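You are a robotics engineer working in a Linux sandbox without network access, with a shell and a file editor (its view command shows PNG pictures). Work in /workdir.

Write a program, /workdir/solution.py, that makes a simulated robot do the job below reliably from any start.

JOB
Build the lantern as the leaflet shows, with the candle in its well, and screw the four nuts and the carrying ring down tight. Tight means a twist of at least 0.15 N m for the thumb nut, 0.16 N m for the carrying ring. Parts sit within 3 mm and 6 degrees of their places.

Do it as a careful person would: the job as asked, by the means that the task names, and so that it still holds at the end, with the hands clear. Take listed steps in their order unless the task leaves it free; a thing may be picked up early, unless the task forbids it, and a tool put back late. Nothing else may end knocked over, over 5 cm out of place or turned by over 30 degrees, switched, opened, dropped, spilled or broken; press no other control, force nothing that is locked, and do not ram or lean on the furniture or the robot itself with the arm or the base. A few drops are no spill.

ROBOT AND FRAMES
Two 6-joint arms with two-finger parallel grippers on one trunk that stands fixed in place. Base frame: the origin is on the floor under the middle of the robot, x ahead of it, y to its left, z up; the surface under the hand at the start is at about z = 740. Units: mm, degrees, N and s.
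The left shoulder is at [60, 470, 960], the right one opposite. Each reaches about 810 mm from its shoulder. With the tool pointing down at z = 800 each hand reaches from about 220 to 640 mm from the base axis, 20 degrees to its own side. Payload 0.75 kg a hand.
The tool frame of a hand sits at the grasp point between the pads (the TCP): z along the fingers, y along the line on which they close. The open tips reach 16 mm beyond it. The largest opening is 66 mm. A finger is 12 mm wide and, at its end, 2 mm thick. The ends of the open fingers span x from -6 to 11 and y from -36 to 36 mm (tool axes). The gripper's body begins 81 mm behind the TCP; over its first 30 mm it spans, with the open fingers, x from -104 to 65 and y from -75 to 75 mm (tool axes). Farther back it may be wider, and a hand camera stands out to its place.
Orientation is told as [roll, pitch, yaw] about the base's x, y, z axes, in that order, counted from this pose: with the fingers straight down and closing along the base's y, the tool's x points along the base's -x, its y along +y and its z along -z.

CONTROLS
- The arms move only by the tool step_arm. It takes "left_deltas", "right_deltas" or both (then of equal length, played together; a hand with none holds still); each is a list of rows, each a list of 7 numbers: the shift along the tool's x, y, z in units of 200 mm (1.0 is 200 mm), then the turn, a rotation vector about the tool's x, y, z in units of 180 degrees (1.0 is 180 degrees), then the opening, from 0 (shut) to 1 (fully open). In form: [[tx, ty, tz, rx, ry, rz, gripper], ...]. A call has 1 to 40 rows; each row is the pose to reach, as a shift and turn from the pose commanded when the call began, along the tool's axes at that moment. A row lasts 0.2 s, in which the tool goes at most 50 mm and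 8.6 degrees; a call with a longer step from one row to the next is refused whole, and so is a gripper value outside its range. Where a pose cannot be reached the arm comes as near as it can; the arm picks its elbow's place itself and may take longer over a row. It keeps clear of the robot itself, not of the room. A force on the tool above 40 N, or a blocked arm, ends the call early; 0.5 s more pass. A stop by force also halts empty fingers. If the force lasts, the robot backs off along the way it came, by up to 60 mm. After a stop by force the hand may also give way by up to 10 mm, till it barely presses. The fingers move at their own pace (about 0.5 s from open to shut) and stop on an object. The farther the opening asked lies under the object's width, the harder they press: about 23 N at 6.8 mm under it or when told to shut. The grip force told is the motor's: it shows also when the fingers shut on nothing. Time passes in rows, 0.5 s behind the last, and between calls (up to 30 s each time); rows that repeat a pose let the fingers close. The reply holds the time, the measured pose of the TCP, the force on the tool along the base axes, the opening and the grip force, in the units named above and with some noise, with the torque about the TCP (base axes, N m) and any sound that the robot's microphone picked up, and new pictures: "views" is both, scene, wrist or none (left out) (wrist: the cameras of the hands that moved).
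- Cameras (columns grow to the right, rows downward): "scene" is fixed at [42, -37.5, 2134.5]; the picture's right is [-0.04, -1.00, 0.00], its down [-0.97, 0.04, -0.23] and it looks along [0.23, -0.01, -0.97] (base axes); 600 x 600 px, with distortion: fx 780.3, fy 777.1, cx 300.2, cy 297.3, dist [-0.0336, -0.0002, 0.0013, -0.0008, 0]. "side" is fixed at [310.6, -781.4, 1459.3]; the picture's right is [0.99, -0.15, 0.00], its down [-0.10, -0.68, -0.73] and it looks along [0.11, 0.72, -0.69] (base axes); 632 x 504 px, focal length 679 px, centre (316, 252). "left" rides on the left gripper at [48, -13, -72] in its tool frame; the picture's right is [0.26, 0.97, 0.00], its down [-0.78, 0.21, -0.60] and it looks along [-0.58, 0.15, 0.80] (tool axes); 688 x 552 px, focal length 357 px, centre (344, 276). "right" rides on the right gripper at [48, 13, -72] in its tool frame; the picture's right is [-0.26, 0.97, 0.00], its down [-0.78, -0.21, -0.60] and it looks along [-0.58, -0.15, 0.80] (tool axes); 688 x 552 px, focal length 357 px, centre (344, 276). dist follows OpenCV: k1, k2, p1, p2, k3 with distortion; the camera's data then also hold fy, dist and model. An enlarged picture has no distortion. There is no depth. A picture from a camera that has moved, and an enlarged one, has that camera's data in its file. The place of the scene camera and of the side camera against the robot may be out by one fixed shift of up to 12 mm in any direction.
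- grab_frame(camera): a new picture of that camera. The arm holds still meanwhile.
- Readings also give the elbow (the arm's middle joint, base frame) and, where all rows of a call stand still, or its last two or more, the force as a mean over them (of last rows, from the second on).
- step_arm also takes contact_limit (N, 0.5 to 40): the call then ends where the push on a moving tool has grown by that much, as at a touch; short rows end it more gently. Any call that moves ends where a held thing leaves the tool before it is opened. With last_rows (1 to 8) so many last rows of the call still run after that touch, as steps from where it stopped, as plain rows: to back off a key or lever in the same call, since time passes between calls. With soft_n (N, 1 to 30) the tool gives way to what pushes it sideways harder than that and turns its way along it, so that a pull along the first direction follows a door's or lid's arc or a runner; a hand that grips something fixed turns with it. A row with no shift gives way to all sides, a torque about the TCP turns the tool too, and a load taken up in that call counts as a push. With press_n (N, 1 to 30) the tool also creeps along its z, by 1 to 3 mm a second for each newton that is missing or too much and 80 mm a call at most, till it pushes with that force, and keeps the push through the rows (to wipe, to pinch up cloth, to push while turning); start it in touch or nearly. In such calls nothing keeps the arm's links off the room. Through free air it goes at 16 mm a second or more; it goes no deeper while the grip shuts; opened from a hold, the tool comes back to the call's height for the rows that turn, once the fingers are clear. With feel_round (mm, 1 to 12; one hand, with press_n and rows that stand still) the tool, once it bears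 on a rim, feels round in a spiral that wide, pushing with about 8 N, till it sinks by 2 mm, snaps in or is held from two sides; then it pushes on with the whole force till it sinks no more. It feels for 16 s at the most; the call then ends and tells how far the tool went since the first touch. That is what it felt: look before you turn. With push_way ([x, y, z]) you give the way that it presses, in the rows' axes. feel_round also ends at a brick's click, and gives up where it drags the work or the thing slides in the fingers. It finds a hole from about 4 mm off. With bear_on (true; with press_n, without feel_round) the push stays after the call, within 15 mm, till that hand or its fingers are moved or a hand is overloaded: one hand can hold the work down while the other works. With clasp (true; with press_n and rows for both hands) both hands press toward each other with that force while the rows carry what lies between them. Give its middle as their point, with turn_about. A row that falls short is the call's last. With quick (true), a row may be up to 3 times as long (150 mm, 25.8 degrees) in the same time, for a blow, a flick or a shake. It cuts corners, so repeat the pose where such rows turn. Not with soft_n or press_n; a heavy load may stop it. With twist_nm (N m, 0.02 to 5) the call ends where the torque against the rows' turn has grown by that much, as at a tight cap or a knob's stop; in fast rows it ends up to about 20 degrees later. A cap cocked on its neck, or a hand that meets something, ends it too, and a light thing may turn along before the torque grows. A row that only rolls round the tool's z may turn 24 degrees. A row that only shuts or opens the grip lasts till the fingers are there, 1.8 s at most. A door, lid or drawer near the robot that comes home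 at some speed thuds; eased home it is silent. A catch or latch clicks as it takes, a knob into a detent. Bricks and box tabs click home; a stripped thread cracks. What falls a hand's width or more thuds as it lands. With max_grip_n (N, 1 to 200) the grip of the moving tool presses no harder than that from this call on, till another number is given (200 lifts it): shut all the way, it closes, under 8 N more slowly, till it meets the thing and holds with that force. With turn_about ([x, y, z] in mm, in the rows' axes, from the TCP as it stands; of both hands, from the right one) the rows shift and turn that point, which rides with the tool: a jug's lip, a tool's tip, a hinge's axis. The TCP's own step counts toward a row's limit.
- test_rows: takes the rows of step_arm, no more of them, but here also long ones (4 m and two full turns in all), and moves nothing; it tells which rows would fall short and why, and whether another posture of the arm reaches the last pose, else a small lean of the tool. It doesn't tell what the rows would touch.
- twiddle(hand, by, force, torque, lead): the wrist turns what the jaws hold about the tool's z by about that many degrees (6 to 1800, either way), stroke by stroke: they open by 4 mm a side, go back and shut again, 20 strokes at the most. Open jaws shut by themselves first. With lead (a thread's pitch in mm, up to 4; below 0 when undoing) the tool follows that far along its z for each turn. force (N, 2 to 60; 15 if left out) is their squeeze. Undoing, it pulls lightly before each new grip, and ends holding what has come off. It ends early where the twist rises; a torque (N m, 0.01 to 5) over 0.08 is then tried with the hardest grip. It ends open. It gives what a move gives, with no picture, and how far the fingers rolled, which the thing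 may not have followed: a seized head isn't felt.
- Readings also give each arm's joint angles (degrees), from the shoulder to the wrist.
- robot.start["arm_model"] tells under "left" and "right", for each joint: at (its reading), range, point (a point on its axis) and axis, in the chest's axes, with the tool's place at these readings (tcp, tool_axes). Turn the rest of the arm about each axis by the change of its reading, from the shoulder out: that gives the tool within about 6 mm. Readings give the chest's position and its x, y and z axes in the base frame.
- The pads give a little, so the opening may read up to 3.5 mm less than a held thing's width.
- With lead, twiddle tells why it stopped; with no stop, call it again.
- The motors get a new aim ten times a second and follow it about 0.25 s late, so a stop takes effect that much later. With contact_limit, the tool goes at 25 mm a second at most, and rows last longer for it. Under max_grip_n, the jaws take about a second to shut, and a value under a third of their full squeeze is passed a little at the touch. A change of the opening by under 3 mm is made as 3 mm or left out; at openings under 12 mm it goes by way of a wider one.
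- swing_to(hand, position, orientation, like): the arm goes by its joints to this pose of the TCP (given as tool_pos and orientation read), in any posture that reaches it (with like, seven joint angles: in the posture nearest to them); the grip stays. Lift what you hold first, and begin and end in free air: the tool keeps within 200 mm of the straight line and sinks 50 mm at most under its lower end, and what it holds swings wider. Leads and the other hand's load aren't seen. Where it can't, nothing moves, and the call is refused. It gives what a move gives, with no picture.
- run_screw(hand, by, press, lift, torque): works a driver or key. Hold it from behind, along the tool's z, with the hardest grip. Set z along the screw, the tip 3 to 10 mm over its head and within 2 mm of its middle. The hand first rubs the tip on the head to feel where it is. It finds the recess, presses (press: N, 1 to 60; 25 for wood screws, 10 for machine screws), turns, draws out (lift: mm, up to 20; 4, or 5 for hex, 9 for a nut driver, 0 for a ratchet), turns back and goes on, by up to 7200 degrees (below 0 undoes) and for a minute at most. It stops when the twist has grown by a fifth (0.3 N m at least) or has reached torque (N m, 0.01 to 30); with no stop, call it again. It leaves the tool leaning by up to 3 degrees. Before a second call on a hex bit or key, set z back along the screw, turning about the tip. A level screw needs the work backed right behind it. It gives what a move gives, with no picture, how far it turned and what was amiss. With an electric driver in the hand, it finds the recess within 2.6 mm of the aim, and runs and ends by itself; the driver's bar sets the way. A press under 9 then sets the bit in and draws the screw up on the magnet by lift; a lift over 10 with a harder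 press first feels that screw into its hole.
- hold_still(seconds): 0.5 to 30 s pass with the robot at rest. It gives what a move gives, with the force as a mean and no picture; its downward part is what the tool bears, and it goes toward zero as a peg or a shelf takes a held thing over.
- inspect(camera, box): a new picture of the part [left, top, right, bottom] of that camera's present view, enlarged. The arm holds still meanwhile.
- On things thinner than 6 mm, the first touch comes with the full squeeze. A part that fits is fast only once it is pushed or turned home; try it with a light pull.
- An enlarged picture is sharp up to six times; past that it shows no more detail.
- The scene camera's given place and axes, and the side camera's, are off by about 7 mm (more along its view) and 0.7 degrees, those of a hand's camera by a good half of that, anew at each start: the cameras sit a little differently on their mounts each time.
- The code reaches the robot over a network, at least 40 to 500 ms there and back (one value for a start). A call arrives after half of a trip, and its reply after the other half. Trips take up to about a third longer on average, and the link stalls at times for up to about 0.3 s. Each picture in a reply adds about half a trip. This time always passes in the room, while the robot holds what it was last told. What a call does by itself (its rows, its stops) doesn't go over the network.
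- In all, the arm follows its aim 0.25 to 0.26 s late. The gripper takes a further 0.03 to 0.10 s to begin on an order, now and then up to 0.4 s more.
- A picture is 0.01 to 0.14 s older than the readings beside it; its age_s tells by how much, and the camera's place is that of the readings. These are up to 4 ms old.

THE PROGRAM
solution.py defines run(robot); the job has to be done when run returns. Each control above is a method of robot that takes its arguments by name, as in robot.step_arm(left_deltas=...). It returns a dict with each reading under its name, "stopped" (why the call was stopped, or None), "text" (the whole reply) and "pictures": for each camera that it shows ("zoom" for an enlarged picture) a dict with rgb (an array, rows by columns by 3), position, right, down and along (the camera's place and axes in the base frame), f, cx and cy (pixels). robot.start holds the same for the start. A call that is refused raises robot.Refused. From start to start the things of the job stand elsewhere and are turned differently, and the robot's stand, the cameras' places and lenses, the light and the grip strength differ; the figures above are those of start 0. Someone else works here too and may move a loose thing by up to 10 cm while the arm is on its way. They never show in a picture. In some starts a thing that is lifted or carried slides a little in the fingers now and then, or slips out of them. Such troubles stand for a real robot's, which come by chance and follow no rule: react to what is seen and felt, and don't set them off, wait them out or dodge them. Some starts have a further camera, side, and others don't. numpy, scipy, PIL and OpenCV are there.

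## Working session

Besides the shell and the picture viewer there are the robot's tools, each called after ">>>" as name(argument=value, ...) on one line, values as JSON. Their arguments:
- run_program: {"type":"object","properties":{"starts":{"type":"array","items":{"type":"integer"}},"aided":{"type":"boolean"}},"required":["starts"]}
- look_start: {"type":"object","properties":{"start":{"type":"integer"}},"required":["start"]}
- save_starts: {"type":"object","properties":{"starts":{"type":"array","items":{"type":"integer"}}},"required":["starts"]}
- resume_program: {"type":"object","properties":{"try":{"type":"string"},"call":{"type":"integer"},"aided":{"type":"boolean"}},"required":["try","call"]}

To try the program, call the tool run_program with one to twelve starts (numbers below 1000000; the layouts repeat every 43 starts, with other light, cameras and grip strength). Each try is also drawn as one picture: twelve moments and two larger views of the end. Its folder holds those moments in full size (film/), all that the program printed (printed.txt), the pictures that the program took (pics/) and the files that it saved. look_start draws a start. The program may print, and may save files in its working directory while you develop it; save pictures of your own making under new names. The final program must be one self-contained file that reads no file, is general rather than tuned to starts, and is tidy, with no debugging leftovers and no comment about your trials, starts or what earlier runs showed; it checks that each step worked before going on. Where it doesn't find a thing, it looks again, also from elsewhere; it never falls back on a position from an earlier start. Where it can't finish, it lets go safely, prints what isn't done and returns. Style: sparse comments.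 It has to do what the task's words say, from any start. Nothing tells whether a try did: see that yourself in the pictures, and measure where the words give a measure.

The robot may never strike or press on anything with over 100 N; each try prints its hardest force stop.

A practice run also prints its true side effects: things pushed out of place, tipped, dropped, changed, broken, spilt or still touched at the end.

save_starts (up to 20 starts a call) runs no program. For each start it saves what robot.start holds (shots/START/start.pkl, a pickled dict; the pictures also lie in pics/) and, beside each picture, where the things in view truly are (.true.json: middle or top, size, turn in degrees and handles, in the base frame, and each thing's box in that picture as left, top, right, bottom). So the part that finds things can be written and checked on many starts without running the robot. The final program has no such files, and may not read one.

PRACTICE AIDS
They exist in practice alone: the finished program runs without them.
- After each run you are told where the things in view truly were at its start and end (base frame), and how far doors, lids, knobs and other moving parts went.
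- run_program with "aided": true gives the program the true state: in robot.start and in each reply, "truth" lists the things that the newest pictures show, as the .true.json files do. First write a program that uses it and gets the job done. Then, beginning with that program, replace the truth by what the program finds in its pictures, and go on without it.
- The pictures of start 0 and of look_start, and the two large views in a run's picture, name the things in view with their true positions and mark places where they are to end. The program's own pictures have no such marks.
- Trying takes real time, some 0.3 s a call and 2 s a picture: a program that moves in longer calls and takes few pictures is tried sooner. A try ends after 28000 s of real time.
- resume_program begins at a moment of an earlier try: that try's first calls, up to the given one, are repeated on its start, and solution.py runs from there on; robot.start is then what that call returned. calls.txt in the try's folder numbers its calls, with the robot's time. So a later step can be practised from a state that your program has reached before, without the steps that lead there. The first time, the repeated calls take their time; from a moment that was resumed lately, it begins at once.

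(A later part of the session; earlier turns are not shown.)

```bash
cd /workdir; cat dev/src/45_find.py dev/src/50_arm.py
```

```text
# ---------------------------------------------------------------- finding things

# Bounds on log(green), log(red / blue) and log(red / green), all against the table's grey.
BROWN, WOOD = ((-1.6, 0.07, 0.05), (-0.42, 0.42, 0.25)), ((-0.5, 0.24, 0.06), (0.4, 0.65, 0.23))
WHITE, GREY = ((0.08, -0.16, -0.08), (1, 0.14, 0.06)), ((-0.55, -0.07, -0.04), (0.18, 0.08, 0.04))
COLOURS = {"base": BROWN, "roof": BROWN, "board": WOOD, "rack": WOOD, "leaflet": WHITE, "post": WHITE, "pane": WHITE,
           "candle": ((-0.25, 0.085, -0.02), (0.7, 0.27, 0.085)), "cowl": ((-2.5, 0.55, 0.36), (0.6, 1.7, 0.85)),
           "nut": ((-1.8, 0.68, 0.08), (0.9, 2.4, 0.35)), "ring": ((-4, -0.3, -0.15), (-0.58, 0.07, 0.05))}
AREA = ((150, -760), (800, 640))


def grid(lo, hi, step, z=TABLE):
    x, y = np.meshgrid(np.arange(lo[0], hi[0], step), np.arange(lo[1], hi[1], step), indexing="ij")
    return np.dstack([x, y, np.full(x.shape, z, float)])


def resting(kind, turn):
    R = rot(turn)
    return pose(-(SHAPES[kind].points @ R[2]).min() * Z, R)


def ways_to_rest(kind):
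    """A part's stable poses on a table, the usual one first, each with the turn after which it looks the same."""
    turns = {"base": [((0, 0, 0), 90)], "board": [((0, 0, 0), 90)], "rack": [((0, 0, 0), 180)],
             "roof": [((0, 0, 0), 90)], "pane": [((90, 0, 0), 180)],
             "post": [((0, 0, 0), 90), ((90, 0, 0), 180)], "ring": [((104, 0, 0), 360), ((0, 0, 0), 180)],
             "candle": [((0, 0, 0), 0), ((90, 0, 0), 360)], "cowl": [((0, 0, 0), 0), ((180, 0, 0), 0)],
             "nut": [((0, 0, 0), 0), ((180, 0, 0), 0), ((90, 0, 0), 180)]}
    return [(resting(kind, turn), period) for turn, period in turns[kind]]


def level(T, ways):
    """The stable pose that is nearest to T."""
    rest = max((r for r, _ in ways), key=lambda r: r[2, :3] @ T[2, :3])
    return pose((*T[:2, 3], TABLE + rest[2, 3]), rot((0, 0, yaw_of(T @ inv(rest)))) @ rest[:3, :3])


class Sight:
    """A picture with its camera, and what of the table it shows."""

    def __init__(self, world, view, camera, enlarge=None):
        self.world, self.view, self.camera, self.enlarge = world, view, camera, enlarge
        P = grid((250, -400), (650, 400), 8).reshape(-1, 3)
        colours = view.lookup(view.soft, self.pixels(P[self.shows(P)]))
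        colours = colours if len(colours) > 200 else view.soft[::4, ::4].reshape(-1, 3)
        plain = (colours[:, 1] > 75) & (np.ptp(colours, axis=1) < 0.18 * colours[:, 1])
        grey = np.median(colours[plain] if plain.any() else colours, 0)
        r, g, b = np.log((view.soft + 2) / (grey + 2)).transpose(2, 0, 1)
        self.tones = np.dstack([g, r - b, r - g])

    def pixels(self, P):
        return self.view.pixels(apply(inv(self.camera.T), P))

    def shows(self, P, but=()):
        return self.world.unhidden(self.view, apply(inv(self.camera.T), P), self.world.screens(self.camera, but))

    def mask(self, bounds):
        return ((self.tones > bounds[0]) & (self.tones < bounds[1])).all(2).astype(np.float32)

    def unexplained(self, kind):
        """Where the kind's colour shows and no known thing of that colour accounts for it."""
        mask = self.mask(COLOURS[kind])
        known = [(T, s) for b in self.world.bodies if COLOURS[b.kind] == COLOURS[kind] for T, s in b.solids()]
        known += [(T, s) for arm in self.world.arms.values() for T, s in arm.solids()] + [(np.eye(4), PLATFORM)]
        for T, solid in known:
            P = apply(inv(self.camera.T) @ T, solid.points)
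            if P[:, 2].min() > 5:
                outline = cv2.convexHull(np.clip(self.view.pixels(P), -5000, 5000).astype(np.int32))
                cv2.fillConvexPoly(mask, outline, 0)
        return mask

    def blobs(self, kind, ways, area=AREA):
        """Poses on the table at which a part would cover its colour, with the table round it; the best first."""
        view, shape = self.view, SHAPES[kind]
        own, table = self.unexplained(kind), self.mask(GREY)
        solids = shape.solids if kind == "ring" else shape.solids[:1]
        size = 2 * max(s.radius for s in solids)
        inner = np.vstack([s.middle + 0.8 * (s.skin(size / 7) - s.middle) for s in solids])
        inner = inner[rng.permutation(len(inner))[:70]]
        hull, middle = np.vstack([s.points for s in solids]), shape.middle
        places = grid(*area, np.clip(size / 16, 2.5, 16)).reshape(-1, 3)
        places = places[apply(inv(self.camera.T), places)[:, 2] > 30]
        places = places[view.inside(self.pixels(places), -view.w / 4)]
        if not len(places):
            return []
        scale = view.f[0] / np.median(norm(places - self.camera.p))
        near = cv2.blur(own, (max(3, int(size * scale * 0.7)),) * 2)
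        outward = np.array([heading(a)[:2] for a in range(0, 360, 24)])
        found = []
        for rest, period in ways:
            at = places[view.lookup(near, self.pixels(places + apply(rest, middle)[2] * Z)) > 0.12]
            for yaw in np.arange(-period / 2, period / 2, 10) if period else [0]:
                T = flat(0, 0, 0, yaw) @ shifted(rest, -apply(rest, middle) * (1, 1, 0))
                uv = self.pixels(at[:, None] + apply(T, inner))
                seen = view.inside(uv, 0)
                score = (view.lookup(own, uv) * seen).sum(1) / np.maximum(seen.sum(1), 0.7 * len(inner))
                best = np.argsort(-score)[:400]
                uv = self.pixels(at[best, None] + apply(T, hull))
                corners = np.take_along_axis(uv, (uv @ outward.T).argmax(1)[..., None], 1)
                uv = corners + (1.5 + 3 * scale) * outward
                score = score[best] * (0.45 + 0.55 * view.lookup(table, uv).mean(1)) - 0.5 * view.lookup(own, uv).mean(1)
                found += [(s, at[k], T) for s, k in zip(score, best) if s > 0.2]
        picked = []
        for score, place, T in sorted(found, key=lambda f: -f[0]):
            if len(picked) < 8 and all(norm(place - other) > 0.6 * size for _, other, _ in picked):
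                picked.append((score, place, T))
        return [(score, shifted(T, place)) for score, place, T in picked]

    def close_up(self, bodies):
        """An enlarged picture of the bodies, if the camera is far from them."""
        if self.enlarge is None:
            return self.view
        uv = self.pixels(np.vstack([apply(b.T, b.shape.points) for b in bodies]))
        half = int(np.clip(np.ptp(uv, axis=0).max() / 2 + 14, 55, 220))
        u, v = np.clip((uv.min(0) + uv.max(0)) / 2, half, (self.view.w - half, self.view.h - half)).astype(int).tolist()
        return self.enlarge([u - half, v - half, u + half, v + half])

    def confirms(self, body, least=0.6, near=None):
        group = body.load()
        return self.world.measure(self.close_up(group), self.camera, group, least, noise=ROUGH_NOISE, near=near).good

    def finds_in(self, body, seats):
        """Looks for a lost body in some seats or slots."""
        for seat in seats:
            body.put(seat.local @ flat(0, 0, 4 * seat.thread), seat.parent, (0.7, 0.7, 2.5, 0.7, 0.7, 2))
            body.found = True
            if self.confirms(body, 0.7):
                return True
        body.forget()
        return False

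    def track(self, body):
        """Finds a body that was pushed away, with all that stands on it, by its edges."""
        start, trials = body.T, []
        for shift in grid((-90, -90), (91, 91), 45, 0).reshape(-1, 3):
            body.rest(shifted(start, shift), 40, 20)
            fit = self.world.fit(self.view, self.camera, body.load(), ROUGH_NOISE, (20, 12))
            trials.append((fit.hits / (fit.count + 15), body.T @ twist(fit.x)))
        body.rest(level(max(trials, key=lambda t: t[0])[1], ways_to_rest(body.kind)), 20, 10)
        if not self.confirms(body, near=(4, 4)):
            body.rest(start, 6, 4)

    def discover(self, body, ways, area=AREA):
        """Looks for a body that is not yet found, by its colour first and then by its edges."""
        trials, group = [], body.load()
        for score, T in self.blobs(body.kind, ways, area):
            body.rest(T, 40, 30)
            if self.shows(apply(T, body.shape.points), group + self.world.parts["pane"]).mean() > 0.3:
                fit = self.world.fit(self.view, self.camera, group, ROUGH_NOISE, (6, 6))
                trials.append((score + fit.hits / (fit.count + 10), T @ twist(fit.x) if fit.share > 0.5 else T))
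        for score, T in sorted(trials, key=lambda t: -t[0])[:3]:
            body.rest(level(T, ways), 40, 30)
            if score > 0.7 and self.confirms(body, near=(5, 8)):
                return True
        body.forget()
        return False

    def table_front(self):
        """How near to the robot the table is seen to come."""
        nearest = min(apply(b.T, b.shape.points)[:, 0].min() for b in self.world.bodies)
        P = grid((150, -380), (nearest + 8, 380), 3)[::-1]
        seen = self.shows(P.reshape(-1, 3)).reshape(P.shape[:2])
        tone = self.view.lookup(self.tones[..., 0], self.pixels(P))
        for k in range(2, len(P) - 2):
            both = seen[k - 2:k + 3].all(0)
            if both.sum() < 30 or np.median(np.ptp(tone[k - 2:k + 3, both], axis=0)) > 0.06:
                return min(P[k, 0, 0], nearest)
        return min(170, nearest)

    def find_leaflet(self):
        """It stands behind the parts and faces the robot."""
        leaflet, white = self.world.one("leaflet"), self.mask(WHITE)
        places = np.array([b.p for b in self.world.bodies])
        inner = leaflet.shape.middle + 0.95 * (leaflet.shape.solids[0].skin(25) - leaflet.shape.middle)
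        trials = []
        for x in (20, 90, 160):
            for y in (-100, 0, 100, 200):
                leaflet.rest(flat(places[:, 0].max() + x, self.world.one("base").p[1] + y, TABLE), 200, 15)
                fit = self.world.fit(self.view, self.camera, [leaflet], near=(40, 9))
                T = leaflet.T @ twist(fit.x)
                trials.append((fit.hits / (fit.count + 15) + 0.5 * self.view.lookup(white, self.pixels(apply(T, inner))).mean(), T))
        score, T = max(trials, key=lambda t: t[0])
        leaflet.rest(flat(*T[:2, 3], TABLE, yaw_of(T)), 4, 1)
        if score < 0.6:
            leaflet.forget()
        return leaflet.found


# ---------------------------------------------------------------- the arms

FRICTION = np.array([0.15, 0.65, 0.3, 0.15, 0.2, 0.2])
STIFFNESS = np.array([43, 265, 227, 78, 37, 10.4])
LOWEST = np.array([-150, -95, 25, -110, 12, -165])
HIGHEST = np.array([150, 66, 170, 110, 121, 165])
PARKED = np.array([-70.0, -35, 110, 0, 95, -50])
FLEX = np.array([0.3, 0.3, 0.3, 0.06, 0.06, 0.06])


def between(A, B, t):
    return pose(A[:3, 3] + t * (B[:3, 3] - A[:3, 3]), A[:3, :3] @ rot(t * rotvec(inv(A) @ B)))


def strides(arms, a, b):
    """The aims that lead from a to b in rows that are short enough."""
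    x = np.array([untwist(inv(forward(arm.hand, p)) @ forward(arm.hand, q)) for arm, p, q in zip(arms, a, b)])
    ends = np.linspace(a, b, 2 + int(max(norm(x[:, :3]).max() / 46, norm(x[:, 3:]).max() / 8)))
    return [b] if len(ends) == 2 else [aim for p, q in zip(ends, ends[1:]) for aim in strides(arms, p, q)]


def play(paths, free=True, **options):
    """Takes arms along paths of joint readings, leading each joint by its friction. Returns why they stopped, if so."""
    arms = list(paths)
    count = max(map(len, paths.values()))
    todo = [np.array([paths[arm][min(k, len(paths[arm]) - 1)] for arm in arms]) for k in range(count)]
    while todo:
        start = before = np.array([arm.q for arm in arms])
        aims = [np.array([arm.aim for arm in arms])]
        lead = aims[0] - start
        while todo and len(aims) < 36:
            lead = np.clip(lead + 4 * (todo[0] - before), -FRICTION, FRICTION)
            before = todo.pop(0)
            aims += strides(arms, aims[-1], before + lead)
        if len(aims) > 41:
            todo.insert(0, before)
        aims = np.array(aims[1:41])
        rows = {arm.hand + "_deltas": arm.rows(aims[:, k]) for k, arm in enumerate(arms)}
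        reply = arms[0].robot.step_arm(**rows, **options)
        for k, arm in enumerate(arms):
            arm.read(reply)
            arm.aim = arm.q.copy() if reply["stopped"] else aims[-1, k]
            if free and not reply["stopped"]:
                lag = arm.aim - arm.q
                stuck = lag - np.clip(lag, -1.3 * FRICTION, 1.3 * FRICTION)
                arm.aim = arm.aim - np.where(abs(arm.q - start[k]) > 0.15, 0.7 * (lag - lead[k]), stuck)
        if reply["stopped"]:
            return reply["stopped"]
    return None


class Arm:
    def __init__(self, robot, world, hand):
        self.robot, self.world, self.hand = robot, world, hand
        read = self.read_pose(robot.start)
        self.mount = inv(read) @ View(robot.start["pictures"][hand]).told
        self.joints = Joints(world, hand, inverse(hand, read))
        self.wrist = Frame(world, np.eye(4), self.joints, (1.2, 1.2, 0.7, 0.3, 0.3, 0.3))
        self.tool = Frame(world, np.eye(4), self.wrist, FLEX)
        self.camera = Frame(world, self.mount, self.tool, (2.8, 2.8, 4.9, 0.25, 0.25, 0.25))
        self.aim = self.q.copy()
        self.read(robot.start)
        self.opening, self.width, self.view = MAX_GAP, 0.0, None
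        world.arms[hand] = self

    @property
    def q(self):
        return self.joints.q

    @property
    def T(self):
        return self.tool.T

    @property
    def held(self):
        return next((b for b in self.world.bodies if b.parent is self.tool), None)

    @property
    def parked(self):
        return abs(self.q - PARKED).max() < 8

    @property
    def gripping(self):
        return self.opening == 0 and max(self.width - 4.5, 0.6) < self.gap < self.width + 2.5

    def read_pose(self, reply):
        turn = Rotation.from_euler("xyz", reply[self.hand + "_orientation"], degrees=True)
        return pose(reply[self.hand + "_tool_pos"], turn.as_matrix() @ TOOL_DOWN)

    def read(self, reply):
        self.gap = reply[self.hand + "_finger_gap"]
        self.force = np.array(reply.get(self.hand + "_mean force", reply[self.hand + "_contact_force"]))
        self.torque = reply[self.hand + "_moment"][2]
        self.arrive(self.read_pose(reply), np.delete(reply[self.hand + "_joint angles"], 2))
        return reply

    def arrive(self, read, near):
        q = inverse(self.hand, read, near)
        keep, at = np.exp(-norm(q - self.q) / 40), self.tool.at
        self.world.P[at] *= keep
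        self.world.P[:, at] *= keep
        self.tool.loosen(FLEX * np.sqrt(1 - keep ** 2))
        self.tool.local = twist(keep * untwist(self.tool.local))
        self.joints.q = q
        self.joints.correct(0)

    def picture(self):
        self.view = View(self.robot.grab_frame(camera=self.hand)["pictures"][self.hand])
        self.arrive(self.view.told @ inv(self.mount), self.q)
        return self.view

    def sight_fingers(self, view):
        """Fixes the camera's place on the hand by the fingertips in its picture."""
        H = self.tool.jacobian_in(self.camera)
        cov = H @ self.world.P @ H.T + FIT_NOISE
        edges = self.world.edges(view, [(fingertips_shape(self.gap), np.eye(4))], [])
        fit = match(view, inv(self.camera.local), edges, cov, cov)
        if fit.share > 0.7:
            self.world.absorb(H, cov, fit.x, fit.info)
        return fit.share > 0.7

    def fingers(self, T):
        return [(T @ pose(side * self.gap / 2 * Y), solid) for side, solid in FINGERS.items()]

    def solids(self, q=None):
        q = self.q if q is None else q
        T, points, limbs = self.pose_at(q), chain(self.hand, q + self.joints.offsets)[2], []
        for a, b in (points[1:3], points[2:4]):
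            z = unit(b - a)
            y = unit(np.cross(Z, z))
            limbs.append((pose(a, np.array([np.cross(y, z), y, z]).T), LIMB))
        return self.fingers(T) + [(T, s) for s in PALM + [LENS]] + limbs

    def skin(self, q=None):
        return np.vstack([apply(T, solid.skin(20)) for T, solid in self.solids(q)])

    def solve(self, T):
        """The readings at which the tool truly has the pose T."""
        nominal = shifted(inv(self.joints.parent.T) @ T @ inv(self.wrist.local @ self.tool.local), shoulder(self.hand))
        return inverse(self.hand, nominal) - self.joints.offsets

    def pose_at(self, q):
        flange = shifted(forward(self.hand, q + self.joints.offsets), -shoulder(self.hand))
        return self.joints.parent.T @ flange @ self.wrist.local @ self.tool.local

    def strain(self, T):
        """How awkward each of the poses T is; infinite where the arm cannot take it."""
        q = self.solve(T)
        cost = ((np.maximum(60 - q[..., 2], 0) / 20) ** 2 + (q[..., 3] / 70) ** 2 + ((180 - lean_of(T)) / 28) ** 2
                + (np.maximum(35 - q[..., 4], 0) / 15) ** 2 + (np.maximum(abs(q[..., 5]) - 110, 0) / 35) ** 2)
        return np.where(((q > LOWEST) & (q < HIGHEST)).all(-1), cost, np.inf)

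    def play(self, path, **options):
        return play({self: path}, **options)

    def rows(self, aims):
        back = inv(forward(self.hand, self.aim))
        return [[*map(float, untwist(back @ forward(self.hand, q)) / (200, 200, 200, 180, 180, 180)),
                 self.opening / MAX_GAP] for q in aims]

    def line(self, T, step=30.0, start=None):
        A = self.T if start is None else start
        x = untwist(inv(A) @ T)
        n = int(max(1, np.ceil(norm(x[:3]) / step), np.ceil(norm(x[3:]) / min(6, step))))
        return [self.solve(between(A, T, (k + 1) / n)) for k in range(n)]

    def curve(self, corners, step=38.0):
        """Rows along straight pieces in joint space, eased at both ends."""
        qs = np.vstack([np.linspace(a, b, 25)[1:] for a, b in zip([self.q] + corners, corners)])
        qs = np.vstack([self.q, qs])
        poses = [forward(self.hand, q) for q in qs]
        steps = np.array([untwist(inv(A) @ B) for A, B in zip(poses, poses[1:])])
        effort = np.max([norm(steps[:, :3]) / step, norm(steps[:, 3:]) / 7.2, abs(np.diff(qs, axis=0)).max(1) / 14], 0)
        effort = np.r_[0, np.cumsum(effort + 1e-9)]
        pace = np.ones(int(np.ceil(effort[-1])) + 1)
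        pace[[0, -1]] = 0.5
        marks = np.cumsum(pace) / pace.sum() * effort[-1]
        return list(np.array([np.interp(marks, effort, q) for q in qs.T]).T)

    def move(self, T, step=30.0, **options):
        path = self.line(T, step)
        return self.play(path + path[-1:], **options)

    def settle(self, T, point=(0, 0, 0), within=0.6, tries=6):
        """Corrects until a point of the tool is within so many mm of where it lies with the tool at T."""
        for _ in range(tries):
            miss = apply(T, point) - apply(self.T, point)
            if norm(miss * (1, 1, 0.6)) < within and norm(rotvec(inv(self.T) @ T)) < 0.3 + within / 2:
                return True
            if self.move(T):
                break
        return False

    def sway(self, T, point, press, reach, turn=(0, 0), rows=12, lead_in=()):
        """Bears down from T with a force that grows from press[0] to press[1], while a point of the tool
        sways by reach in all directions, rocks by turn[0] and twists by turn[1]."""
        q, at = self.solve(T), apply(T, point)
        _, axes, pivots = chain(self.hand, q + self.joints.offsets)
        J = np.cross(axes, at - pivots) / 1000
        give = np.degrees(J / STIFFNESS[:, None])
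        soft = give[:, :2] * np.array([1, 0, 0, 1, 1, 1])[:, None]
        soft = soft @ np.linalg.inv(1000 * np.radians(J[:, :2].T @ soft))
        sink = -give[:, 2] + 0.5 * soft @ (1000 * np.radians(J[:, :2].T @ give[:, 2]))
        spin = np.array([self.solve(turned(T, axis, at)) - q for axis in (X, Y, Z)]).T
        path, phase = list(lead_in), rng.uniform(0, 360)
        for k in range(1, rows + 1):
            force, size = (np.interp(k, (1, rows), x) for x in (press, reach))
            side = np.sin(k * np.pi / 3) * heading(phase + 11 * k)
            angles = turn[0] * np.cross(side, Z) + turn[1] * np.sin(k * np.pi / 4) * Z
            path.append(q + force * sink + soft @ (size * side[:2]) + spin @ angles)
        return self.play(path + path[-1:], free=False)

    def roll(self, angle, step, **options):
        """Turns the wrist alone; a positive angle tightens."""
        ends = np.linspace(0, angle * SIDE[self.hand], int(abs(angle) / step) + 2)[1:]
        aims = self.aim + np.outer(np.r_[ends, ends[-1]], np.arange(6) == 5)
        reply = self.read(self.robot.step_arm(**{self.hand + "_deltas": self.rows(aims)}, **options))
        self.aim[5] = self.q[5] if reply["stopped"] else aims[-1, 5]
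        return reply["stopped"]

    def shut(self, width):
        self.width = width
        self.grip(0)

    def rise(self, height):
        self.move(self.pose_at(raised(self, self.T, self.T[2, 3] + height)), step=15)

    def grip(self, opening):
        self.opening = opening
        self.read(self.robot.step_arm(**{self.hand + "_deltas": self.rows([self.aim] * 2)}))
```

```bash
cd /workdir; cat dev/src/60_plan.py dev/src/70_hands.py
```

```text
# ---------------------------------------------------------------- planning

FINGER_SKIN = {side: solid.skin(5) for side, solid in FINGERS.items()}
PALM_SKIN = np.vstack([solid.skin(14) for solid in PALM + [LENS]])
LANTERN = np.vstack([Solid(box((-72, -72, 0), (72, 72, 158))).skin(4), Solid(prism(28, 150, 210)).skin(4)])
PAD = np.array([2.0, 0, TIP - 2])


def hand_points(gap):
    return np.vstack([P + side * gap / 2 * Y for side, P in FINGER_SKIN.items()] + [PALM_SKIN])


class Relief:
    """The heights of all that stands on the table, widened by a margin."""
    CELL, ORIGIN, SIZE = 2.0, np.array([-300, -1100]), (700, 1100)

    def __init__(self, world, but=(), site=None, walls=np.zeros((0, 3))):
        P = [apply(b.T, b.shape.skin) for b in world.bodies if b not in but and b.parent not in world.tools]
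        P = np.vstack(P + [walls + 1000 * Z] + ([] if site is None else [apply(site, LANTERN)]))
        self.plain, self.widened, self.known = np.full(self.SIZE, TABLE, np.float32), {}, {}
        (x0, x1), (y0, y1) = self.cells(PLATFORM.points[[0, -1]])
        self.plain[x0:x1, y0:y1] = PLATFORM.points[-1, 2]
        np.maximum.at(self.plain, self.cells(P), P[:, 2])

    def cells(self, P):
        at = np.clip((P[..., :2] - self.ORIGIN) / self.CELL, 0, np.array(self.SIZE) - 1).astype(int)
        return at[..., 0], at[..., 1]

    def height(self, P, margin):
        if margin not in self.widened:
            size = 2 * int(round(margin / self.CELL)) + 1
            self.widened[margin] = cv2.dilate(self.plain, cv2.getStructuringElement(cv2.MORPH_ELLIPSE, (size, size)))
        return self.widened[margin][self.cells(P)]

    def room(self, P, margin):
        return (P[..., 2] - self.height(P, margin)).min(-1)

    def crowding(self, T, gap, least=4):
        """How tight it is for a hand at T; infinite with less than the least margin."""
        key = (gap, least, *np.rint(T[:3] * (100, 100, 100, 2)).ravel())
            P = apply(T, hand_points(gap))
            P[-len(PALM_SKIN):, 2] -= 4
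            steps = ((least, np.inf), (8, 2.7), (16, 0.7))
            self.known[key] = next((cost for margin, cost in steps if self.room(P, margin) < 0.2), 0)


class Grasps:
    """Ways to hold a part: the tool's pose in its frame to take it, and once the pads have squared it."""

    def __init__(self, width, yaws, tilts, spots, skews=(0,), clearance=9, deeper=0):
        self.width, self.opening = width, min(width + 2 * clearance, MAX_GAP)
        taken, held, costs = [], [], []
        for spot, cost in spots:
            spot = spot if np.ndim(spot) == 2 else pose(spot)
            for yaw in yaws:
                for tilt in tilts:
                    for skew_by in skews:
                        G = pose(R=rot(tilt * Y) @ TOOL_DOWN) @ pose(deeper * Z - PAD)
                        taken.append(spot @ flat(0, 0, 0, yaw + skew_by) @ G)
                        held.append(spot @ flat(0, 0, 0, yaw) @ G)
                        costs.append(cost + abs(skew_by))
        self.taken, self.held, self.costs = map(np.array, (taken, held, costs))


def both_ways(*tilts):
    return [0] + [sign * t for t in tilts for sign in (1, -1)]


def hoop_spots():
    """Where the hoop of a lying ring can be pinched."""
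    rest = ways_to_rest("ring")[0][0]
    for angle in range(-100, 101, 25):
        out = rot(angle * Y) @ Z
        x, y, z = apply(rest, 28.7 * Z + 15 * out)
        across = rest[:3, :3] @ out
        for height in (3.6, 5.2, 7):
            yield inv(rest) @ flat(x, y, height, np.degrees(np.arctan2(-across[0], across[1]))), 3 + abs(height - z + 1) / 2


ROUND, SQUARE = range(0, 360, 15), range(0, 360, 90)
STEEP, FLAT = both_ways(12, 22, 31, 39, 46), both_ways(45, 55, 65, 78, 90, 106)[1:]
GRASPS = {
    "post": Grasps(22, SQUARE, STEEP, [((0, 0, 62), 0), ((0, 0, 78), 0.5), ((0, 0, 95), 1.5), ((0, 0, 106), 3)]),
    "pane": Grasps(3, (0, 180), STEEP + [55, -55], [((0, 0, 78), 0), ((0, 0, 92), 0.4), ((0, 0, 102), 1)]
                   + [((x, 0, 102), 5) for x in (-22, 22)], (0, 8, -8, 15, -15), 11),
    "candle": Grasps(44, ROUND, STEEP, [((0, 0, 42), 0), ((0, 0, 51), 0.7)], clearance=8),
    "roof": Grasps(34, SQUARE, STEEP, [((0, 0, 27), 0), ((0, 0, 33), 1)]),
    "cowl": Grasps(54, ROUND, STEEP, [((0, 0, 3.6), 0), ((0, 0, 5.2), 0.3), ((0, 0, 7.5), 1.5)]),
    "nut": Grasps(20.5, ROUND, STEEP, [((0, 0, 7), 0), ((0, 0, 9), 1)]),
    "ring": Grasps(24, (0, 180), STEEP, [((0, 0, 5), 0), ((0, 0, 7), 0.5)]),
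    "base": Grasps(5.5, ROUND, STEEP, [((0, 0, 128), 0)], clearance=11),
}
ROLLED = [side + roll for side in (90, 270) for roll in both_ways(11, 22, 33)]
LYING_GRASPS = {
    "post": [Grasps(22, (90, 270), FLAT, [((0, 0, 75), 0), ((0, 0, 100), 1)], deeper=3)],
    "candle": [Grasps(44, ROUND, FLAT, [((0, 0, 40), 0)], clearance=8, deeper=8)],
    "ring": [Grasps(24, ROLLED, FLAT + [122, -122, 138, -138], [((0, 0, 6), 0)], clearance=12, deeper=4.5),
             Grasps(6, (0, 180), STEEP, hoop_spots(), clearance=6.5)],
}


class Move:
    """One way to take a part to a pose."""

    def __init__(self, cost, arm, grasps, k, target):
        self.cost, self.arm, self.target = cost, arm, target
        self.taken, self.held, self.width, self.opening = grasps.taken[k], grasps.held[k], grasps.width, grasps.opening


def grasps_for(body, T):
    return [GRASPS[body.kind]] if lean_of(T) < 30 else LYING_GRASPS.get(body.kind, [])


def standoff(body, T, tool):
    """How far above its grasp the hand is clear of a body at T."""
    return max(30.0, apply(T, body.shape.points)[:, 2].max() + 14 - apply(tool, TIP * Z)[..., 2])


def upright(arm, points):
    """Poses of a hand that points straight down, with its pads at the points and its wrist not rolled."""
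    out = unit((points - shoulder(arm.hand)) * (1, 1, 0))
    T = np.zeros(out.shape[:-1] + (4, 4))
    T[..., :3, 0], T[..., :3, 1], T[..., :3, 2], T[..., :3, 3], T[..., 3, 3] = -out, np.cross(Z, out), -Z, points + PAD[2] * Z, 1
    return T


def move_costs(arm, grasps, T, targets, rise, watched):
    """How awkward each grasp is for each target. A watched move is better with the camera looking down."""
    picks = T @ grasps.taken
    costs = grasps.costs + arm.strain(picks) + 0.3 * arm.strain(shifted(picks, 50 * Z)) + 8 * abs(picks[:, 2, 1])
    ks = np.flatnonzero(np.isfinite(costs) & (abs(picks[:, 2, 1]) < 0.2) & (lean_of(picks) > 120))
    puts = targets[None] @ grasps.held[ks, None]
    table = np.full((len(picks), len(targets)), np.inf)
    table[ks] = (costs[ks, None] + 0.5 * (arm.strain(puts) + arm.strain(shifted(puts, rise * Z)))
                 + abs(arm.solve(puts)[..., 5] - arm.solve(picks[ks])[:, None, 5]) / 150
                 + watched * (np.maximum(-puts[..., 2, 0] - 0.15, 0) / 0.13) ** 2)
    return table


def plan_move(arms, body, T, targets, rise, before, after, watched=False):
    """The best way to take a body from T to one of the targets, arriving from rise mm above it."""
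    best, limit = None, 45
    for grasps in grasps_for(body, T)[:1 if watched else 2]:
        costs = np.array([move_costs(arm, grasps, T, np.array(targets), rise, watched) + 0.5 * (arm.q[0] < -30)
                          for arm in arms])
        for a, k, j in zip(*np.unravel_index(np.argsort(costs, axis=None), costs.shape)):
            if costs[a, k, j] >= limit:
                break
            cost = costs[a, k, j] + before.crowding(T @ grasps.taken[k], grasps.opening)
            if cost < limit:
                cost += after.crowding(targets[j] @ grasps.held[k], grasps.width + 8, 8 if body.kind == "candle" else 4)
            if cost < limit:
                best, limit = Move(cost, arms[a], grasps, k, targets[j]), cost
    return best


def least_costs(arms, body, targets, rise):
    """For each target, how awkward the best watched move of a body is, whatever stands about."""
    return np.min([np.full(len(targets), 25)] + [move_costs(arm, grasps, body.T, np.array(targets), rise, True).min(0)
                                                 for arm in arms for grasps in grasps_for(body, body.T)[:1]], 0)


def plan_carry(arms, base, site, relief):
    """How both hands can take the base by two opposite rods: the poses it goes through and each hand's grasp."""
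    grasps, outline, best = GRASPS["base"], base.shape.solids[0].skin(8), (np.inf, None, None)
    hand = hand_points(grasps.opening)[::4]
    for turn in wrap(yaw_of(site) - yaw_of(base.T), 90) + np.array([0, 90, -90]):
        for late in (0, 0.8, 0.4):
            ts = np.linspace(0, 1, 16)
            way = np.array([flat(*base.p + t * (site[:3, 3] - base.p), yaw_of(base.T) + turn * np.clip((t - late) / (1 - late), 0, 1))
                            for t in ts])
            lift = 16 + max(relief.height(apply(T, outline), 8).max() for T in way) - TABLE
            for a, b in CORNERS:
                cost, holds = abs(turn) / 30 + late + (lift / 20) ** 2, []
                for arm, rod in zip(arms, (flat(50 * a, 50 * b, 0), flat(-50 * a, -50 * b, 0))):
                    G = rod @ grasps.held
                    apart = ((hand @ G[:, :3, :3].transpose(0, 2, 1) + G[:, None, :3, 3]) @ unit(rod[:3, 3])).min(1)
                    costs = sum(arm.strain(shifted(T @ G, lift * Z)) for T in way[::5]) / 2 + np.maximum(45 - apart, 0) / 5
                    costs[apart < 25] = np.inf
                    k = next((k for k in np.argsort(costs)[:20]
                              if all(np.isfinite(relief.crowding(T @ G[k], grasps.opening)) for T in way[::15])), None)
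                    cost += np.inf if k is None else costs[k]
                    holds.append(G[k])
                if cost < best[0]:
                    best = cost, [way[0], *shifted(way, lift * Z), way[-1]], holds
    return best


def raised(arm, T, z):
    """Joint angles for T lifted to z, drawn in toward the shoulder where that is out of reach."""
    T = shifted(T, max(z - T[2, 3], 0) * Z)
    w = apply(T, -HAND * Z) - shoulder(arm.hand)
    spare = np.sqrt(max(597 ** 2 - w[2] ** 2, 1)) - norm(w[:2])
    return np.clip(arm.solve(shifted(T, min(spare, 0) * unit(w * (1, 1, 0)))), LOWEST, HIGHEST)


def route(arm, q, relief, floor=0):
    """The corners of a way to the joint angles q that clears the table's things."""
    load = [apply(b.local, b.shape.hull) for b in arm.world.bodies if b.parent is arm.tool]
    P = np.vstack([hand_points(max(arm.gap, arm.opening))[::3]] + load)

    def room(q):
        return relief.room(apply(arm.pose_at(q), P), 16)

    start, end = arm.T, arm.pose_at(q)
    best = None
    for z in range(int(max(min(start[2, 3], end[2, 3]), floor)), 1240, 25):
        tops = [raised(arm, T, z) if T[2, 3] < z else at for T, at in ((start, arm.q), (end, q))]
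        count = int(max(norm(start[:3, 3] - end[:3, 3]) / 18, abs(tops[0] - tops[1]).max() / 7)) + 2
        least = min(room(at) for at in np.linspace(*tops, count))
        if best is None or least > best[0]:
            best = least, z
        if least > (12 if count < 5 else 24):
            break
    up, down = ([raised(arm, T, z) for z in np.arange(best[1], T[2, 3] + 5, -45)] for T in (start, end))
    return up[::-1] + down + [q]


# ---------------------------------------------------------------- seeing and handling

BIG = ("base", "rack", "board", "roof")
SMALL = ("candle", "cowl", "nut", "ring")


class Moved(Trouble):
    """A part is not where it was planned to be taken."""


class Hands:
    """Looking, travelling, taking and letting go."""

    def __init__(self, robot):
        self.robot, self.world = robot, World()
        self.arms = [Arm(robot, self.world, hand) for hand in SIDE]
        self.base = self.world.one("base")
        self.cameras = {name: Frame(self.world, View(picture).told, None, (7, 7, 12, 0.7, 0.7, 0.7))
                        for name, picture in robot.start["pictures"].items() if name not in SIDE}
        self.front, self.places = 170.0, None

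    def sight(self, name):
        def enlarge(box):
            return View(self.robot.inspect(camera=name, box=box)["pictures"]["zoom"])
        return Sight(self.world, View(self.robot.grab_frame(camera=name)["pictures"][name]), self.cameras[name], enlarge)

    def look(self, arm, *wanted):
        """Corrects the estimate by a picture of the hand's camera. Returns the bodies that were seen."""
        world, view, camera, seen = self.world, arm.picture(), arm.camera, []
        marks = [b for b in world.bodies if b.kind in BIG and b.parent is None]
        apart = [b for b in wanted if b not in marks]
        if max(np.sqrt(np.diag(b.doubt_in(camera))[:3]).max() for b in marks[:2]) > 6:
            world.measure(view, camera, [b for mark in marks for b in mark.load()], noise=ROUGH_NOISE, least=0.45)
        for body in marks:
            group = [b for b in body.load() if b.kind != "pane" and not any(map(b.under, apart))]
            if world.measure(view, camera, group if body is self.base else [body]).good:
                seen.append(body)
        for body in apart:
            edge_on = body.kind == "pane" and abs(unit(camera.p - body.middle) @ body.T[:3, 1]) < 0.3
            group = [b for b in body.load() if b is body or b not in apart]
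            if world.measure(view, camera, group, least=0.5, noise=EDGE_ON_NOISE if edge_on else FIT_NOISE).good:
                seen.append(body)
        return seen

    def sees(self, arm, body):
        """Whether a body shows to this hand or to one that stands by."""
        return any([body in self.look(eye, body) for eye in self.eyes(arm)])

    def eyes(self, arm):
        return [other for other in self.arms if other is not arm and not other.parked] + [arm]

    def stand_by(self, arm, point, facing=None):
        """Brings the free hand to where it sees a point from the side, clear of the working arm."""
        other = next(other for other in self.arms if other is not arm)
        self.park(other)
        relief, lens = Relief(self.world, walls=arm.skin()), other.camera.local
        ray, options = lens[:3, :3] @ unit((0, -0.25, 1)), []
        for toward in range(0, 360, 12):
            for tilt in (22, 32, 42):
                R = rot(toward * Z) @ rot(-tilt * Y) @ TOOL_DOWN
                askew = 0 if facing is None else 1 - abs(R @ ray @ facing)
                options += [(12 * askew ** 2 + far / 60, pose(point - R @ (lens[:3, 3] + far * ray), R))
                            for far in (230, 270, 310, 360) if askew < 0.6]
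        costs, poses = map(np.array, zip(*options))
        costs = costs + 0.5 * other.strain(poses)
        for q in other.solve(poses[np.argsort(costs)[:np.isfinite(costs).sum()]]):
            if relief.room(other.skin(q), 40) > 25:
                path = other.curve(route(other, q, Relief(self.world), 1050))
                if all(relief.room(other.skin(at), 30) > 10 for at in path):
                    return other.play(path + path[-1:])

    def park(self, *arms):
        arms = [arm for arm in arms if not arm.parked]
        if arms:
            relief = Relief(self.world) if self.world.bodies else None
            play({arm: arm.curve(route(arm, PARKED, relief, 1050) if relief else [raised(arm, arm.T, 1060), PARKED])
                  for arm in arms})

    def travel(self, arm, T, alone=True):
        if alone:
            self.park(*(other for other in self.arms if other is not arm))
        floor = 1050 if arm.q[0] < -30 else 0
        path = arm.curve(route(arm, arm.solve(T), Relief(self.world), floor))
        if arm.play(path + path[-1:]):
            raise Trouble("the arm was stopped on its way")

    def vantage(self, arm, point, distance=290, roll=0, lowest=1000):
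        """A pose from which the hand's camera shows a point above the fingers."""
        toward = np.degrees(np.arctan2(*(point - shoulder(arm.hand))[1::-1]))
        ray = arm.camera.local[:3, :3] @ unit((0, -0.3, 1))
        poses = []
        for yaw in range(-150, 151, 30):
            for tilt in range(-15, 50, 15):
                R = rot(tilt * np.cross(-Z, heading(toward))) @ rot((0, 0, toward + yaw)) @ TOOL_DOWN
                poses += [(abs(yaw - roll) / 25 + abs(far - distance) / 40,
                           pose(point - R @ (arm.camera.local[:3, 3] + far * ray), R))
                          for far in range(distance - 40, distance + 200, 40)]
        costs, poses = map(np.array, zip(*poses))
        costs = costs + arm.strain(poses) + np.where(poses[:, 2, 3] < lowest, np.inf, 0)
        return poses[costs.argmin()] if np.isfinite(costs.min()) else None

    def nearest_arm(self, point):
        return min(self.arms, key=lambda arm: norm(point - shoulder(arm.hand)))

    def calibrate(self, arm):
        """Learns how the arm's readings are out, from views of the parts with the wrist in several postures."""
        marks = [b for b in self.world.bodies if b.kind in BIG]
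        point = (self.base.p + min(marks, key=lambda b: norm(b.p - shoulder(arm.hand))).p) / 2
        for roll in (-90, 0, 90):
            self.travel(arm, self.vantage(arm, point, 330, roll))
            arm.sight_fingers(arm.picture())
            self.look(arm)

    def discover(self, sight, bodies, any_way=False):
        world, given_up = self.world, set()
        for body in bodies:
            if not body.found and body.kind not in given_up:
                ways = ways_to_rest(body.kind)
                seats = [s for s in world.slots.get(body.kind, []) + world.seats.get(body.kind, []) if any_way and s.empty]
                if not (sight.discover(body, ways if any_way else ways[:1]) or sight.finds_in(body, seats)):
                    given_up.add(body.kind)
        return all(body.found for body in bodies)

    def search(self, bodies, any_way=True):
        """Looks for lost things with the fixed cameras, and then with the hands from many places."""
        if all(body.found for body in bodies):
            return
        self.park(*self.arms)
        if any(self.discover(self.sight(name), bodies, any_way) for name in self.cameras):
            return
        points = grid((240, -520), (660, 460), 190).reshape(-1, 3)
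        lost = next(body for body in bodies if not body.found)
        points = sorted(points, key=lambda point: norm(point - lost.p))
        for roll in (0, 120):
            for point in sorted(points[:6], key=lambda p: p[1]) + sorted(points[6:], key=lambda p: p[1]):
                arm = self.nearest_arm(point)
                T = self.vantage(arm, point, roll=roll)
                if T is not None:
                    self.travel(arm, T)
                    if self.base.found:
                        self.look(arm)
                    if self.discover(Sight(self.world, arm.picture(), arm.camera), bodies, any_way):
                        return
        raise Trouble(f"the {next(body.kind for body in bodies if not body.found)} was not found")

    def map_table(self):
        """The places between the parts, and in front of them, where something may be set down."""
        P = np.vstack([apply(b.T, b.shape.points) for b in self.world.bodies if b.kind != "leaflet"])[:, :2]
        P = np.vstack([P, P * (0, 1)])
        planes = ConvexHull(P).equations
        places = grid((max(self.front + 35, 225), AREA[0][1]), AREA[1], 12).reshape(-1, 3)
        self.places = places[(places[:, :2] @ planes[:, :2].T + planes[:, 2]).max(1) < -20]

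    def read_grooves(self, post, view, camera):
        """Turns a post's estimate to where its grooves fit best. Tells whether that changed it."""
        others = [post.local @ flat(0, 0, 0, yaw) for yaw in (90, 180, 270)]
        changed = self.world.prefer(view, camera, post, others, 1.5, ROUGH_NOISE)
        if changed:
            post.put(post.local, post.parent, (1, 1, 0.3, 0.2, 0.2, 1.5))
        return changed

    def set_down(self, arm, body, target):
        """Stands a held body on the table."""
        self.travel(arm, shifted(target, 25 * Z) @ inv(body.local))
        self.check_hold(arm, body)
        self.slacken(body, 2)
        self.look(arm, body)
        T = target @ inv(body.local)
        arm.move(shifted(T, 3 * Z), step=10)
        arm.sway(T, PAD, (1, 2), (0, 0), rows=2, lead_in=arm.line(T, 2))
        self.let_go(arm, body, arm.width + 14)
        body.rest(level(body.T, ways_to_rest(body.kind)), 3, 4)
        self.confirm(arm, body)

    def approach(self, arm, body, T, alone=True):
        """Brings a hand to T, over a body, and makes sure that the body is still there."""
        before = body.T
        self.travel(arm, T, alone)
        body.nudge(1.5, 1.5)
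        self.confirm(arm, body)
        if body.kind == "post":
            self.read_grooves(body, arm.view, arm.camera)
        if norm(body.p - before[:3, 3]) > 12 or norm(rotvec(inv(before) @ body.T)) > 12:
            raise Moved(f"the {body.kind} has moved")

    def reach_for(self, move, body):
        goal = body.T @ move.taken
        move.arm.opening = move.opening
        self.approach(move.arm, body, shifted(goal, standoff(body, body.T, goal) * Z))

    def confirm(self, arm, body):
        """Makes sure that a body is at or near its estimate."""
        for slack in (0, 10):
            body.nudge(slack, 0.8 * slack, slack / 5, slack / 5)
            if self.sees(arm, body):
                return
        body.forget()
        self.discover(Sight(self.world, arm.view, arm.camera), [body])
        raise Moved(f"the {body.kind} is not where it was")

    def close_on(self, move, body):
        arm, goal = move.arm, body.T @ move.taken
        arm.move(shifted(goal, 4 * Z), step=18)
        arm.move(goal, step=3)
        arm.settle(goal, PAD, 1.5, 2)
        arm.shut(move.width)
        if not arm.gripping:
            body.nudge(5, 5)
            raise Trouble(f"the {body.kind} was not grasped")
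        local = inv(arm.T) @ body.T
        at, squeezed = apply(local @ move.held, PAD), local[:3, :3] @ move.held[:3, 1]
        local = shifted(turned(local, np.degrees(np.cross(squeezed, Y)), at), -at[1] * Y)
        body.put(local, arm.tool, np.zeros(6))
        self.slacken(body, 1.5)

    def lift(self, arm, body):
        arm.move(shifted(arm.T, (34 if body.kind in ("pane", "post") else 22) * Z), step=15)
        self.check_hold(arm, body)

    @staticmethod
    def slacken(body, by):
        """Allows for a held body's shifting and turning between the pads."""
        turn = 0.4 if body.kind in ("nut", "cowl") else 1.0
        body.loosen(by * np.array([0.8, 0.25, 0.6, turn, turn, 0.5 * turn]), inv(body.local) @ pose(PAD))

    @staticmethod
    def check_hold(arm, body):
        if not arm.gripping:
            raise Trouble(f"the {body.kind} is not in the fingers")

    def let_go(self, arm, body, opening):
        """Eases off, opens and draws the hand up."""
        arm.play([arm.q], free=False)
        body.attach(None)
        arm.grip(min(opening, MAX_GAP))
        arm.move(shifted(arm.T, standoff(body, body.T, arm.T) * Z), step=15)
```

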